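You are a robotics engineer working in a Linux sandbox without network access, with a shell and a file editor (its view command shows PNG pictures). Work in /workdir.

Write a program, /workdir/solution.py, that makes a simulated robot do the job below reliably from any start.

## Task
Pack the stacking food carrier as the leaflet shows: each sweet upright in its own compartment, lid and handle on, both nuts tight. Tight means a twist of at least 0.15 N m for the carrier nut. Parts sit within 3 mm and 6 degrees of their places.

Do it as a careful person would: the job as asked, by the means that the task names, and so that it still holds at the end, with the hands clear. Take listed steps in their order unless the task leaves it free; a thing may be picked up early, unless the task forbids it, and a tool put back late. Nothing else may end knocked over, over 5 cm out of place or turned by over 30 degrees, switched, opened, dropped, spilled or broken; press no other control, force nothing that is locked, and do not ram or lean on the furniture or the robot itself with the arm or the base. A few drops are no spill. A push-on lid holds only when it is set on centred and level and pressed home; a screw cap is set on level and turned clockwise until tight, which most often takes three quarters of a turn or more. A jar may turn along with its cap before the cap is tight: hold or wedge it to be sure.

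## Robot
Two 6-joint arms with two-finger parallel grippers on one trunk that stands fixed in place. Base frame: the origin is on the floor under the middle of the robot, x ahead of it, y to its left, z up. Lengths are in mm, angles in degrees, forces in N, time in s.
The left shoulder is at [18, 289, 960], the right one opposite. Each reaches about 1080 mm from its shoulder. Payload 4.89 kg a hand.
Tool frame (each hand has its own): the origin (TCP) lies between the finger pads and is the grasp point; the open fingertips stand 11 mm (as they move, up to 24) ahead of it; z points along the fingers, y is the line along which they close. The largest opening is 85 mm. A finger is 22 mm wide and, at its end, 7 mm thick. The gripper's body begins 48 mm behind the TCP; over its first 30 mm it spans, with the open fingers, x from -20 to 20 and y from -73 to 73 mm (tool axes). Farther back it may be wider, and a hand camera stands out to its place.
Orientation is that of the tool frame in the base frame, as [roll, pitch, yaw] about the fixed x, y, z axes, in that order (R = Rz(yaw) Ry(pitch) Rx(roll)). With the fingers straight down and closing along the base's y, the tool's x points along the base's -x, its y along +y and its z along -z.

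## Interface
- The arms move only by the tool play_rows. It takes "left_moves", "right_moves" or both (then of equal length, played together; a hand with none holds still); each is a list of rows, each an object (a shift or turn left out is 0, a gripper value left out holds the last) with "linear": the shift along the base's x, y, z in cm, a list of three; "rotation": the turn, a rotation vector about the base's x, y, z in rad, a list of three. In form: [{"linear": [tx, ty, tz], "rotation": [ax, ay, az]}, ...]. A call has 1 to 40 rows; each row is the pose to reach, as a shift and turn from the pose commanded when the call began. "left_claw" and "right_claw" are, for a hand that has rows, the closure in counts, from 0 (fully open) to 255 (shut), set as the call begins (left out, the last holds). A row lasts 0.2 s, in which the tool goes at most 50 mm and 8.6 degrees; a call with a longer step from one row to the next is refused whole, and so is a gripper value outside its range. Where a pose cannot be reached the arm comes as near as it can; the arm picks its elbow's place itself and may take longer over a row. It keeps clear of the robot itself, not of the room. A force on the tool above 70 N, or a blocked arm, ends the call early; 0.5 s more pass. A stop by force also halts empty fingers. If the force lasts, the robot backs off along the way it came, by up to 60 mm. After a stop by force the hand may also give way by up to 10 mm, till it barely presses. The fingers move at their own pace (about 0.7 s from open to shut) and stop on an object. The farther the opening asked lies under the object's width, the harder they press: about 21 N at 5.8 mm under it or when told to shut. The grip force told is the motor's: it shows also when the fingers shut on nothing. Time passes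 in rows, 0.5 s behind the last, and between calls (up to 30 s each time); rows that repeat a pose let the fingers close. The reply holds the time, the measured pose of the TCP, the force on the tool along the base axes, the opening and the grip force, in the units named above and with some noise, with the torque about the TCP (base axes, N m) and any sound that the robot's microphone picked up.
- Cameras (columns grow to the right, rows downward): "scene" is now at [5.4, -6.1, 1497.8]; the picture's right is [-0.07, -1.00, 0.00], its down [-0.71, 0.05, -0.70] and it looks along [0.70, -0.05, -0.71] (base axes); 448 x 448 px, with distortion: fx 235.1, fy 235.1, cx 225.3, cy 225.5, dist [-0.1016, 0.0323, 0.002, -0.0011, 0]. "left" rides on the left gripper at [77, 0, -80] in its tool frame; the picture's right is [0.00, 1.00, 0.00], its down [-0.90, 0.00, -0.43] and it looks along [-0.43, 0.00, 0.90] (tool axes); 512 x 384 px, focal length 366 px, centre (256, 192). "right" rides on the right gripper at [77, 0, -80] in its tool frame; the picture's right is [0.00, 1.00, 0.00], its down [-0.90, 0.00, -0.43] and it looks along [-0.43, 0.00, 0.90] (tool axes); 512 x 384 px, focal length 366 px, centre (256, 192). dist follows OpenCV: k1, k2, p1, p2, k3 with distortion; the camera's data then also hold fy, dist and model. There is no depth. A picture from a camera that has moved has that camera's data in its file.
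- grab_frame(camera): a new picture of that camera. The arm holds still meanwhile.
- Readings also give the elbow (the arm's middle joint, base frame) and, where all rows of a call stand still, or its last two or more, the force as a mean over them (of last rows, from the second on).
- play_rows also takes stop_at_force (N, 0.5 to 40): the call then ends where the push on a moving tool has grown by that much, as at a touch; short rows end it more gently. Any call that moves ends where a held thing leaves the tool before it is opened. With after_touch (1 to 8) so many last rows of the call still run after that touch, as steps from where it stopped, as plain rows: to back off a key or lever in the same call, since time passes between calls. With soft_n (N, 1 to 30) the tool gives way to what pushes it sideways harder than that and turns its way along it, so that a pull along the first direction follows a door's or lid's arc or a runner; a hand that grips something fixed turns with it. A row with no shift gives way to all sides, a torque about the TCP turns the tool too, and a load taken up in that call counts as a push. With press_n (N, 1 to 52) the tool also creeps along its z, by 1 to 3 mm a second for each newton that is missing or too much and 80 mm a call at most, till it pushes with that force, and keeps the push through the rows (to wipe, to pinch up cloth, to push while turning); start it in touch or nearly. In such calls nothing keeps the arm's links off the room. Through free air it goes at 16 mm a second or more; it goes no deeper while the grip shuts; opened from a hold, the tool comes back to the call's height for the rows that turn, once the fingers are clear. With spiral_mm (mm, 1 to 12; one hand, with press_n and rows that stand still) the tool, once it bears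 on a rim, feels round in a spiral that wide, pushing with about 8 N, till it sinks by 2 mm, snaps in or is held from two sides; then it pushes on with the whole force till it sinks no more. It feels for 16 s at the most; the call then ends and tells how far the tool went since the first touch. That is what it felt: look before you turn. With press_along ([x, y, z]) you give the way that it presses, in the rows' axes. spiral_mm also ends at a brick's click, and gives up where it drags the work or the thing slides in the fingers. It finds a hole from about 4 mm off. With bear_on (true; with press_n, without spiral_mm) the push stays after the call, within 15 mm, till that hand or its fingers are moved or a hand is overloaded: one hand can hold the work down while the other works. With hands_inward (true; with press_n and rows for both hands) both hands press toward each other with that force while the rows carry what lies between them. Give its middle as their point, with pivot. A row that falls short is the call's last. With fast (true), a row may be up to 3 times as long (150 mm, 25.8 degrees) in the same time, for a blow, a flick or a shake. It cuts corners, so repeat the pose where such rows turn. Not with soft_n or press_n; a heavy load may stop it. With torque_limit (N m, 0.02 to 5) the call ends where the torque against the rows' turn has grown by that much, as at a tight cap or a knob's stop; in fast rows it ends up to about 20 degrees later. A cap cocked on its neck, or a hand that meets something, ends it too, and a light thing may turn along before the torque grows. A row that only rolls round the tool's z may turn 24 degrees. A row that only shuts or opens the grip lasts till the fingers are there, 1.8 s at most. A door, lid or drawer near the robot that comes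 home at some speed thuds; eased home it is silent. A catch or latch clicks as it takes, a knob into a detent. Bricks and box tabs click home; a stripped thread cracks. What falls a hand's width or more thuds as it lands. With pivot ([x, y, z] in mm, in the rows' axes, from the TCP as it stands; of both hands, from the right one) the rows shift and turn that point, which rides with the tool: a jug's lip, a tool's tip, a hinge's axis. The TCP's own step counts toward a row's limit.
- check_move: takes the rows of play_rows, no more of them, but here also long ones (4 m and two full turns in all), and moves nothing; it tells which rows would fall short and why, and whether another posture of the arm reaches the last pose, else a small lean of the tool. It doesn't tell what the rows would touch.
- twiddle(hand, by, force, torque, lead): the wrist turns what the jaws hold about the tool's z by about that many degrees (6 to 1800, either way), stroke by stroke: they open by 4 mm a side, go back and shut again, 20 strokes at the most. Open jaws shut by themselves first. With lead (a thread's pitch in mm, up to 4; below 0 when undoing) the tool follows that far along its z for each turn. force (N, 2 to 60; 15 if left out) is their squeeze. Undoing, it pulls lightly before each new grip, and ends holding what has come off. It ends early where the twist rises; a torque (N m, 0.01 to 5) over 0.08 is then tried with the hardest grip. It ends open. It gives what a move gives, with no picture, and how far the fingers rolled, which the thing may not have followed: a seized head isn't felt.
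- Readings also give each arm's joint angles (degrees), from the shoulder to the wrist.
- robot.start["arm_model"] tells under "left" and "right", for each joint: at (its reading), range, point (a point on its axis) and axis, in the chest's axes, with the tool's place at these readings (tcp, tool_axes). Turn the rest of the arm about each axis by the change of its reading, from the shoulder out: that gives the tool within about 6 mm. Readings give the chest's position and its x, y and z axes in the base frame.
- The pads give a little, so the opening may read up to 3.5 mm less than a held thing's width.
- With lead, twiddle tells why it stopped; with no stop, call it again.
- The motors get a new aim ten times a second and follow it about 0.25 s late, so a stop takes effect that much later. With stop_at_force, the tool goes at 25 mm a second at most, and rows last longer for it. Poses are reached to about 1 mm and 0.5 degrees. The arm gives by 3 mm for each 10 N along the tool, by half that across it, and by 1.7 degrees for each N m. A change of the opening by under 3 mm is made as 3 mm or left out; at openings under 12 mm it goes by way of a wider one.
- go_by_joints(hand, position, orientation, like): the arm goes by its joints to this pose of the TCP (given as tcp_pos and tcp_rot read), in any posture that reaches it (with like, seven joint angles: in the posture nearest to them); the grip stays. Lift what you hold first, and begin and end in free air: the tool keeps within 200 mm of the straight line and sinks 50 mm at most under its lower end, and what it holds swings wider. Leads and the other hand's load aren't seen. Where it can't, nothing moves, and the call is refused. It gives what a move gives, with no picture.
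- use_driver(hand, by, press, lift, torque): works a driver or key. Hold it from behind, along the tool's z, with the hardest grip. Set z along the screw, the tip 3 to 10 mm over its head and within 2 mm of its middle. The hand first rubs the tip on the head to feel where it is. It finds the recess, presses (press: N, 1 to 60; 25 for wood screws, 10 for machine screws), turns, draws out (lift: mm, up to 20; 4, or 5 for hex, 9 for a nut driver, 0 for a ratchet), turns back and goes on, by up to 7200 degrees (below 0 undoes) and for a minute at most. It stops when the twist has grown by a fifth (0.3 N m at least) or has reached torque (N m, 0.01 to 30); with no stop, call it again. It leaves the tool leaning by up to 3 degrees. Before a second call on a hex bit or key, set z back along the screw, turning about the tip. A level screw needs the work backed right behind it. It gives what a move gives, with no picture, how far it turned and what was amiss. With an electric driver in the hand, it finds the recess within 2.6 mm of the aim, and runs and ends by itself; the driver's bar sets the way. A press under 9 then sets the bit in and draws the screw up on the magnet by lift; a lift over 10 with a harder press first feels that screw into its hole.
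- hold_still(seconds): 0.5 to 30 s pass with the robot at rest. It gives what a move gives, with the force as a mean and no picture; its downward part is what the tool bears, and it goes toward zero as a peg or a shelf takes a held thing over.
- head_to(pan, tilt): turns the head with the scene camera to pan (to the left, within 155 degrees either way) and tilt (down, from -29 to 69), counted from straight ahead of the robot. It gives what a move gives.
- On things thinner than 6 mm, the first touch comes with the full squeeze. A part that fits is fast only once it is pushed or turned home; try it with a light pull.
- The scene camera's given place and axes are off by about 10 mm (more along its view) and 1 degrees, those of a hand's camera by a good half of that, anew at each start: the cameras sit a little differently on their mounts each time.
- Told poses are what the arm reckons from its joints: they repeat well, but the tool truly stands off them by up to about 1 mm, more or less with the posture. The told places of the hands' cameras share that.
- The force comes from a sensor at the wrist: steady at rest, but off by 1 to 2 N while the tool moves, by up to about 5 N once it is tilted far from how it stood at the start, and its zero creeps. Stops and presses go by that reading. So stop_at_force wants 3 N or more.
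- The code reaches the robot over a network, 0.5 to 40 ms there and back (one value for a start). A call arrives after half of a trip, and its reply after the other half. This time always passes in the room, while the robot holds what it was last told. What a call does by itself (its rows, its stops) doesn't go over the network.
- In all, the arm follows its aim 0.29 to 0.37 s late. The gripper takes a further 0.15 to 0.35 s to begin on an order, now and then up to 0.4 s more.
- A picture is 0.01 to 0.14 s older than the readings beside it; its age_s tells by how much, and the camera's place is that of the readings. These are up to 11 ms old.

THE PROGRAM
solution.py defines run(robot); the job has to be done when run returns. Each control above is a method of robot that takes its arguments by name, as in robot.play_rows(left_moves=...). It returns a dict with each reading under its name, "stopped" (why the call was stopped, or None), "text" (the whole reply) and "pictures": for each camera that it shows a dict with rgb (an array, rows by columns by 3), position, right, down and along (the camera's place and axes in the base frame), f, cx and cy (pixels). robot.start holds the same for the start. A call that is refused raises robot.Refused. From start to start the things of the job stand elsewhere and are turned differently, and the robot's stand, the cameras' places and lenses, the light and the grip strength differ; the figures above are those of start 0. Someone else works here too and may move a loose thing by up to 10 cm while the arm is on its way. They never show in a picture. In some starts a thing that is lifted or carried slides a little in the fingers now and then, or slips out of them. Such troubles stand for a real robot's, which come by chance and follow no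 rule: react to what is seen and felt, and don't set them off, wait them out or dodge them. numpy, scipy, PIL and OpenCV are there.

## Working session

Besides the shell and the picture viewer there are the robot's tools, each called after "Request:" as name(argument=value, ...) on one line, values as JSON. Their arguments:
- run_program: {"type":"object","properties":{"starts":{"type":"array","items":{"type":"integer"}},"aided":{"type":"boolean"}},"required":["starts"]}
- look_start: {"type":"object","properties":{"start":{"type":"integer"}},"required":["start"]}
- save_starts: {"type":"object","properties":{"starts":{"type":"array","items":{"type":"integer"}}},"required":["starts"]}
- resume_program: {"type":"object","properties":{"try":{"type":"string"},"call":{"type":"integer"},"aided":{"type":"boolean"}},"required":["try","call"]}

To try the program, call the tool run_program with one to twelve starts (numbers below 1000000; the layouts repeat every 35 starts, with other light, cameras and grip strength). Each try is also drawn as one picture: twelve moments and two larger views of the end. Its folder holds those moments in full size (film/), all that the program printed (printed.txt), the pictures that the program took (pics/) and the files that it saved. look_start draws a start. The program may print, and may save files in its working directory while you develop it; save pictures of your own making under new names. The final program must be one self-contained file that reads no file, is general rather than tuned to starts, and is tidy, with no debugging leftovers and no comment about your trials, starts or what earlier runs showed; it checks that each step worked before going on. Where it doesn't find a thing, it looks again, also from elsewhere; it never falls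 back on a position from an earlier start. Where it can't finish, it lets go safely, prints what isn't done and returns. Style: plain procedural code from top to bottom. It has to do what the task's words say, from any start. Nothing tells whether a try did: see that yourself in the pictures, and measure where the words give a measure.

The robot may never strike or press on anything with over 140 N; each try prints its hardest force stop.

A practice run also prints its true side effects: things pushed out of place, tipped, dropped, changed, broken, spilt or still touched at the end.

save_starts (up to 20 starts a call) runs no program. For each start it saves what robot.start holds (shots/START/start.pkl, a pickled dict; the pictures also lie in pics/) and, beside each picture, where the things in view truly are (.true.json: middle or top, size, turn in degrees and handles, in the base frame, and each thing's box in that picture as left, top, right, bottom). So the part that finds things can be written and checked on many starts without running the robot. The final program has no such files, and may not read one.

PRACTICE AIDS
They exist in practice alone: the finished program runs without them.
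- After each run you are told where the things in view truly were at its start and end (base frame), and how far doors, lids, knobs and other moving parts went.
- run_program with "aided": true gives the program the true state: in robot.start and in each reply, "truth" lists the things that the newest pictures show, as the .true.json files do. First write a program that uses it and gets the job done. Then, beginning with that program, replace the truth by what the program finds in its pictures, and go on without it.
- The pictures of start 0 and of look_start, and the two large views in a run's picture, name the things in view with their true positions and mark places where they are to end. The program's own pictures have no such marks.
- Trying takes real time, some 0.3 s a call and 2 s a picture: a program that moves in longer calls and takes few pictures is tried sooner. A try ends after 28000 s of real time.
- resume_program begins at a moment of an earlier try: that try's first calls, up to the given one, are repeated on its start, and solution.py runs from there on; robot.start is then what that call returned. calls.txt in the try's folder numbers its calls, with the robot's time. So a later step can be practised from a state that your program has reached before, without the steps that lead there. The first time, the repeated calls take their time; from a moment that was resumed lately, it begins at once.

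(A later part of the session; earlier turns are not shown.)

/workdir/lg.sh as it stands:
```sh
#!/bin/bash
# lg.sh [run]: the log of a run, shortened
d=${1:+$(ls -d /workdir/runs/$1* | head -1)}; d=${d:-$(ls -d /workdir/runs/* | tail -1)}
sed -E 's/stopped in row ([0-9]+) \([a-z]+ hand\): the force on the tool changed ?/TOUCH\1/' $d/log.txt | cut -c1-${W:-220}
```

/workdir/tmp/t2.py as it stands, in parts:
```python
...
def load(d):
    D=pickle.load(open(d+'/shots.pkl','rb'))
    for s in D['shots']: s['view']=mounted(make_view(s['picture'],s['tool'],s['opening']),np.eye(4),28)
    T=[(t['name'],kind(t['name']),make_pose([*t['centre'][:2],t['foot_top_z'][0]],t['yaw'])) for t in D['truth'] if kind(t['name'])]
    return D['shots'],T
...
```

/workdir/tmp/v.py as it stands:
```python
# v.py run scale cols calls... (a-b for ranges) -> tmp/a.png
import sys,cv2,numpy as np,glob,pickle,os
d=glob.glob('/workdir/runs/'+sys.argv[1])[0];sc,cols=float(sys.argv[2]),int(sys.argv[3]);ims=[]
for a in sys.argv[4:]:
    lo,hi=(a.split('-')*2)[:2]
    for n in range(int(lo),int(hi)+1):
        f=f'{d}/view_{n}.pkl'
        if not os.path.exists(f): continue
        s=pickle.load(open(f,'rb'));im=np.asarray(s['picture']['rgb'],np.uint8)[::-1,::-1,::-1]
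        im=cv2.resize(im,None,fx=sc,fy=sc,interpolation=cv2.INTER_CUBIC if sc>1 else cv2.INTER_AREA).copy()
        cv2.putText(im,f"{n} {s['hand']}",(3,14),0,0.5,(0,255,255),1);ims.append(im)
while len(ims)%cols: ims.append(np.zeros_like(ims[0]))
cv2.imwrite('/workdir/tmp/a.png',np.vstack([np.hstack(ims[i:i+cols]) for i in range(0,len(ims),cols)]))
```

```bash
cd /workdir && W=330 ./lg.sh | sed -n '/plan nut/,$p'
```

```text
[312 620] plan nut right 0.55 (791.5 -510.3 752.2 y-90.0 t0.0) (833.5 -7.2 901.2 y1.7 t0.0)
[316 629] carrier right lid (763.4 -8.8 854.6 y1.9 t0.0) frame (762.5 -9.2 720.0 y1.7 t0.0) 0.74 0.47
[318 636] take right nut (791.5 -510.3 720.0 y0.0 t0.0) (791.7 -510.2 720.0 y0.0 t0.0) 0.96
[321 641] grip 26.0 21.0 (791.7 -509.8 752.5 y-89.9 t0.1)
[323 646] in hand [0.   0.24 0.  ] [-0.13  0.1  -0.  ] 0.83
[324 648] over (-0.4 0.2 -0.3 y0.3 t0.3)
[326 650] entry None (-0.3 -0.4 6.7 y0.3 t0.3) [0.5 0.3 0.1]
[326 650] checkpoint 16
[328 651] push TOUCH4[([763.0, -9.0, 803.0], -179.0, 0), ([834.0, -8.0, 883.0], -84.0, 0)] (833.4 -7.5 908.2 y2.1 t0.4) [-0.3 -0.1  1.2] [ 0.02 -0.11 -0.01] 26.0 21.3
[330 653] first None [([763.0, -9.0, 803.0], -179.0, 0), ([834.0, -8.0, 882.0], 127.0, 0)] (833.3 -7.8 907.7 y-147.8 t0.1) [3.3 0.8 1.1] [-0.07 -0.08  0.01] 26.0 20.9
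[333 659] grip (832.8 -7.5 908.0 y152.0 t0.1) [-0.5  0.6  0.6] [-0.07 -0.07 -0.01] 26.0 7.7
[335 663] stroke None [([762.0, -9.0, 803.0], -179.0, 0), ([833.0, -8.0, 882.0], -164.0, 0)] (833.7 -7.4 907.1 y-148.4 t0.3) [2.8 1.  1. ] [-0.08 -0.13  0.02] 25.2 6.8
[338 669] grip (832.3 -7.5 907.1 y152.1 t0.0) [-0.3  0.6  0.4] [-0.08 -0.04 -0.04] 25.2 6.1
[340 674] stroke None [([762.0, -9.0, 803.0], -179.0, 0), ([833.0, -7.0, 881.0], -103.0, 0)] (832.9 -7.4 906.2 y-148.1 t0.2) [-0.1  0.1  1.1] [-0.02 -0.04  0.01] 25.2 6.5
[343 680] grip (833.2 -7.3 906.5 y152.1 t0.3) [-0.6  0.6  0.5] [-0.05 -0.1  -0.01] 25.2 5.8
[345 683] stroke None [([762.0, -9.0, 803.0], -179.0, 0), ([833.0, -7.0, 880.0], -43.0, 0)] (833.3 -7.0 905.8 y-148.3 t0.4) [0.2 0.8 2. ] [-0.02 -0.11  0.  ] 25.2 6.6
[348 689] grip (833.3 -7.0 905.7 y152.0 t0.1) [-0.3  0.6  0.9] [-0.07 -0.04  0.01] 25.2 6.0
[350 693] stroke None [([762.0, -9.0, 803.0], -179.0, 0), ([833.0, -7.0, 879.0], 17.0, 0)] (833.2 -6.9 904.6 y-148.3 t0.2) [-0.3  0.1  1.8] [ 0.   -0.09  0.  ] 25.2 5.8
[353 699] grip (833.0 -7.0 904.3 y152.2 t0.2) [-0.2  0.5  1. ] [-0.07 -0.03 -0.01] 25.2 6.3
[355 702] stroke None [([762.0, -9.0, 803.0], -179.0, 0), ([833.0, -7.0, 878.0], 77.0, 0)] (833.1 -7.2 903.6 y-148.2 t0.2) [-1.2  0.2  0.7] [-0.07 -0.11  0.03] 25.2 5.9
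[358 708] grip (833.0 -7.3 903.7 y152.1 t0.2) [-0.4  0.3  0.9] [ 0.   -0.07  0.  ] 25.2 5.7
[360 711] stroke None [([762.0, -9.0, 803.0], -179.0, 0), ([833.0, -7.0, 877.0], 137.0, 0)] (833.3 -7.3 902.5 y-148.2 t0.4) [-0.9  0.4  1.5] [-0.05 -0.13  0.  ] 25.2 6.1
[363 717] grip (833.1 -7.3 902.0 y152.2 t0.3) [-1.   0.6  1.2] [-0.11 -0.11 -0.02] 25.2 6.5
[365 721] stroke None [([762.0, -9.0, 803.0], -179.0, 0), ([833.0, -7.0, 877.0], -163.0, 0)] (833.3 -7.3 901.3 y-148.2 t0.3) [-1.   0.3  0.9] [-0.09 -0.13  0.  ] 25.2 6.7
[368 727] grip (833.5 -7.4 901.6 y152.2 t0.0) [-1.1  0.5  0.5] [-0.04 -0.16  0.  ] 25.2 6.2
[369 727] STOP stopped in row 9 (right hand): the torque grew by the amount
[370 730] stroke stopped in row 9 (right hand): the torque grew by the amount [([762.0, -9.0, 803.0], -179.0, 0), ([833.0, -8.0, 876.0], 114.0, 0)] (832.9 -7.5 900.8 y11.7 t0.1) [-1.1 -0.1  1.6] [ 0.   -0.09 -0.07] 25.2 8.0
[372 732] STOP stopped in row 8 (right hand): the torque grew by the amount
[373 736] tight stopped in row 8 (right hand): the torque grew by the amount [([762.0, -9.0, 803.0], -179.0, 0), ([833.0, -8.0, 876.0], 102.0, 0)] (833.0 -7.4 900.8 y-1.3 t0.1) [-0.1  0.1  1.2] [ 0.01  0.02 -0.08] 25.2 20.5
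[374 736] STOP stopped in row 3 (right hand): the torque grew by the amount
[375 737] tight stopped in row 3 (right hand): the torque grew by the amount [([762.0, -9.0, 803.0], -179.0, 0), ([833.0, -8.0, 876.0], 99.0, 0)] (833.0 -7.4 900.8 y-4.0 t0.1) [-0.5  0.5  0.8] [-0.05 -0.06 -0.1 ] 25.2 19.4
[376 737] STOP stopped in row 8 (right hand): the torque grew by the amount
[377 740] tight stopped in row 8 (right hand): the torque grew by the amount [([762.0, -9.0, 803.0], -179.0, 0), ([833.0, -8.0, 876.0], 88.0, 0)] (833.1 -7.4 900.8 y-17.2 t0.1) [-1.2  0.2  0.8] [-0.03 -0.13 -0.06] 25.2 20.2
[379 743] plan nut right 0.47 (942.7 -510.7 752.2 y-60.0 t0.0) (691.5 -11.4 901.2 y1.7 t0.0)
[383 752] carrier right lid (762.7 -9.0 854.7 y1.9 t0.0) frame (761.9 -9.4 720.0 y1.7 t0.0) 0.76 0.10
[385 758] take right nut (942.7 -510.7 720.0 y0.0 t0.0) (942.9 -509.9 720.0 y0.0 t0.0) 0.92
[388 763] grip 26.0 20.4 (942.9 -509.4 752.3 y-60.0 t0.2)
[390 768] in hand [ 0.12 -0.03  0.01] [ 0.03 -0.06  0.  ] 0.14
[391 770] over (0.1 -1.5 -0.6 y0.1 t0.0)
[393 771] entry TOUCH4(0.2 -1.7 18.7 y0.1 t0.0) [-0.8  0.4  2.2]
[395 774] hop [-1. -1.  0.] TOUCH4(-1.2 1.3 17.7 y0.1 t0.0) [-1.2  0.5  1.6]
[397 776] hop [-1.  1.  0.] TOUCH4(0.3 0.9 18.4 y0.1 t0.0) [-0.7  0.7  1.9]
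[399 779] hop [ 1. -1.  0.] TOUCH4(-0.6 -2.1 18.4 y0.1 t0.0) [-0.8  0.1  2.4]
[401 782] hop [1. 1. 0.] TOUCH4(1.4 0.1 18.4 y0.1 t0.0) [-0.8  0.1  1.9]
[403 785] hop [-2.  0.  0.] TOUCH5(-0.9 2.9 16.6 y0.1 t0.1) [-0.8  0.4  2.8]
[405 787] hop [ 0. -2.  0.] TOUCH4(-2.5 -2.0 18.1 y0.1 t0.0) [-0.9 -0.3  1.4]
[407 790] hop [0. 2. 0.] TOUCH4(1.4 2.2 18.2 y0.1 t0.1) [-1.6  0.8  1.7]
[409 792] hop [2. 0. 0.] TOUCH4(1.3 -2.3 18.6 y0.1 t0.0) [-1.4  0.3  2.4]
[411 795] hop [-2. -2.  0.] TOUCH5(-2.7 1.9 16.7 y0.1 t0.1) [-0.6  0.7  2.1]
[413 798] hop [-2.  2.  0.] TOUCH4(1.0 2.4 17.8 y0.1 t0.1) [-1.   0.5  2.1]
[415 800] hop [ 2. -2.  0.] TOUCH4(0.1 -3.0 18.3 y0.1 t0.1) [-0.1 -0.4  1.3]
[417 803] hop [2. 2. 0.] TOUCH4(1.4 -0.9 18.5 y0.1 t0.0) [-0.7  0.5  1.2]
[419 804] push TOUCH4[([764.0, -9.0, 803.0], -179.0, 0), ([694.0, -11.0, 897.0], -16.0, 47), ([835.0, -8.0, 876.0], 88.0, 0)] (692.0 -10.9 919.8 y1.8 t0.2) [-1.4  0.2  2. ] [ 0.   -0.2  -0.03] 25.2 20.9
[420 804] STOP the grip shut on nothing
[420 804] SOUND ['heard: thud']
[421 826] tw ['time: 826.1', 'heard: thud', 'fingers rolled: 130.0', 'strokes: 2', 'stopped: the grip shut on nothing'] [([764.0, -9.0, 803.0], -179.0, 0), ([683.0, -40.0, 727.0], -147.0, 0), ([835.0, -8.0, 876.0], 88.0, 0)] (692.5 -10.4 916.4 y52.1 t0.5) [-1.   0.4  0.7] [-0.07 -0.13  0.01] 0.0 17.1
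[427 839] carrier right lid (764.5 -8.9 854.6 y1.9 t0.0) frame (763.6 -9.3 720.0 y1.7 t0.0) 0.77 0.07
```

```bash
cd /workdir && W=250 ./lg.sh | sed -n '/plan handle/,/plan nut/p'; python tmp/v.py '018*' 0.8 3 300-390; python - <<'EOF'
import pickle,glob
s=pickle.load(open('/workdir/runs/018_start0/view_390.pkl','rb'))
for t in s['truth']:
    if 'nut' in t['name'] or 'handle' in t['name']: print(t)
EOF
```

```text
[291 580] plan handle right 0.28 (916.1 -302.2 784.0 y-90.2 t0.0) (754.3 -9.7 924.0 y1.6 t0.0)
[296 592] carrier right lid (763.4 -9.0 854.7 y1.9 t0.0) frame (762.5 -9.4 720.0 y1.7 t0.0) 0.95 0.45
[298 599] take right handle (916.1 -311.2 724.0 y89.8 t0.0) (915.7 -310.7 724.1 y90.0 t0.0) 0.75
[301 604] grip 13.7 20.9 (914.9 -302.0 784.4 y-89.9 t0.1)
[303 609] in hand [ 0.14  0.25 -0.12] [-0.9  -0.38 -0.  ] 0.54
[305 611] over (0.7 -0.1 0.1 y-0.0 t0.2)
[307 613] entry None (0.8 -0.7 11.9 y-0.0 t0.4) [-0.5  0.4 -0.1]
[308 614] down None (0.4 -0.9 5.8 y-0.0 t0.2) [-0.6  0.7  0.5]
[309 617] seat TOUCH9(0.1 -0.8 0.0 y-0.0 t0.2) [-0.4  0.5  1.6]
[312 620] checkpoint 16
[312 620] plan nut right 0.55 (791.5 -510.3 752.2 y-90.0 t0.0) (833.5 -7.2 901.2 y1.7 t0.0)
{'name': 'carrier handle', 'centre': [767.0, -9.0, 897.0], 'size': [164.0, 22.0, 55.0], 'yaw': 1.0, 'tilt': 6, 'foot_top_z': [861.0, 934.0]}
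{'name': 'carrier nut', 'centre': [722.0, -10.0, 905.0], 'size': [26.0, 26.0, 14.0], 'yaw': -17.0, 'tilt': 47, 'foot_top_z': [889.0, 921.0]}
{'name': 'carrier nut', 'centre': [835.0, -8.0, 876.0], 'size': [26.0, 26.0, 14.0], 'yaw': 88.0, 'tilt': 0, 'foot_top_z': [869.0, 883.0]}
```

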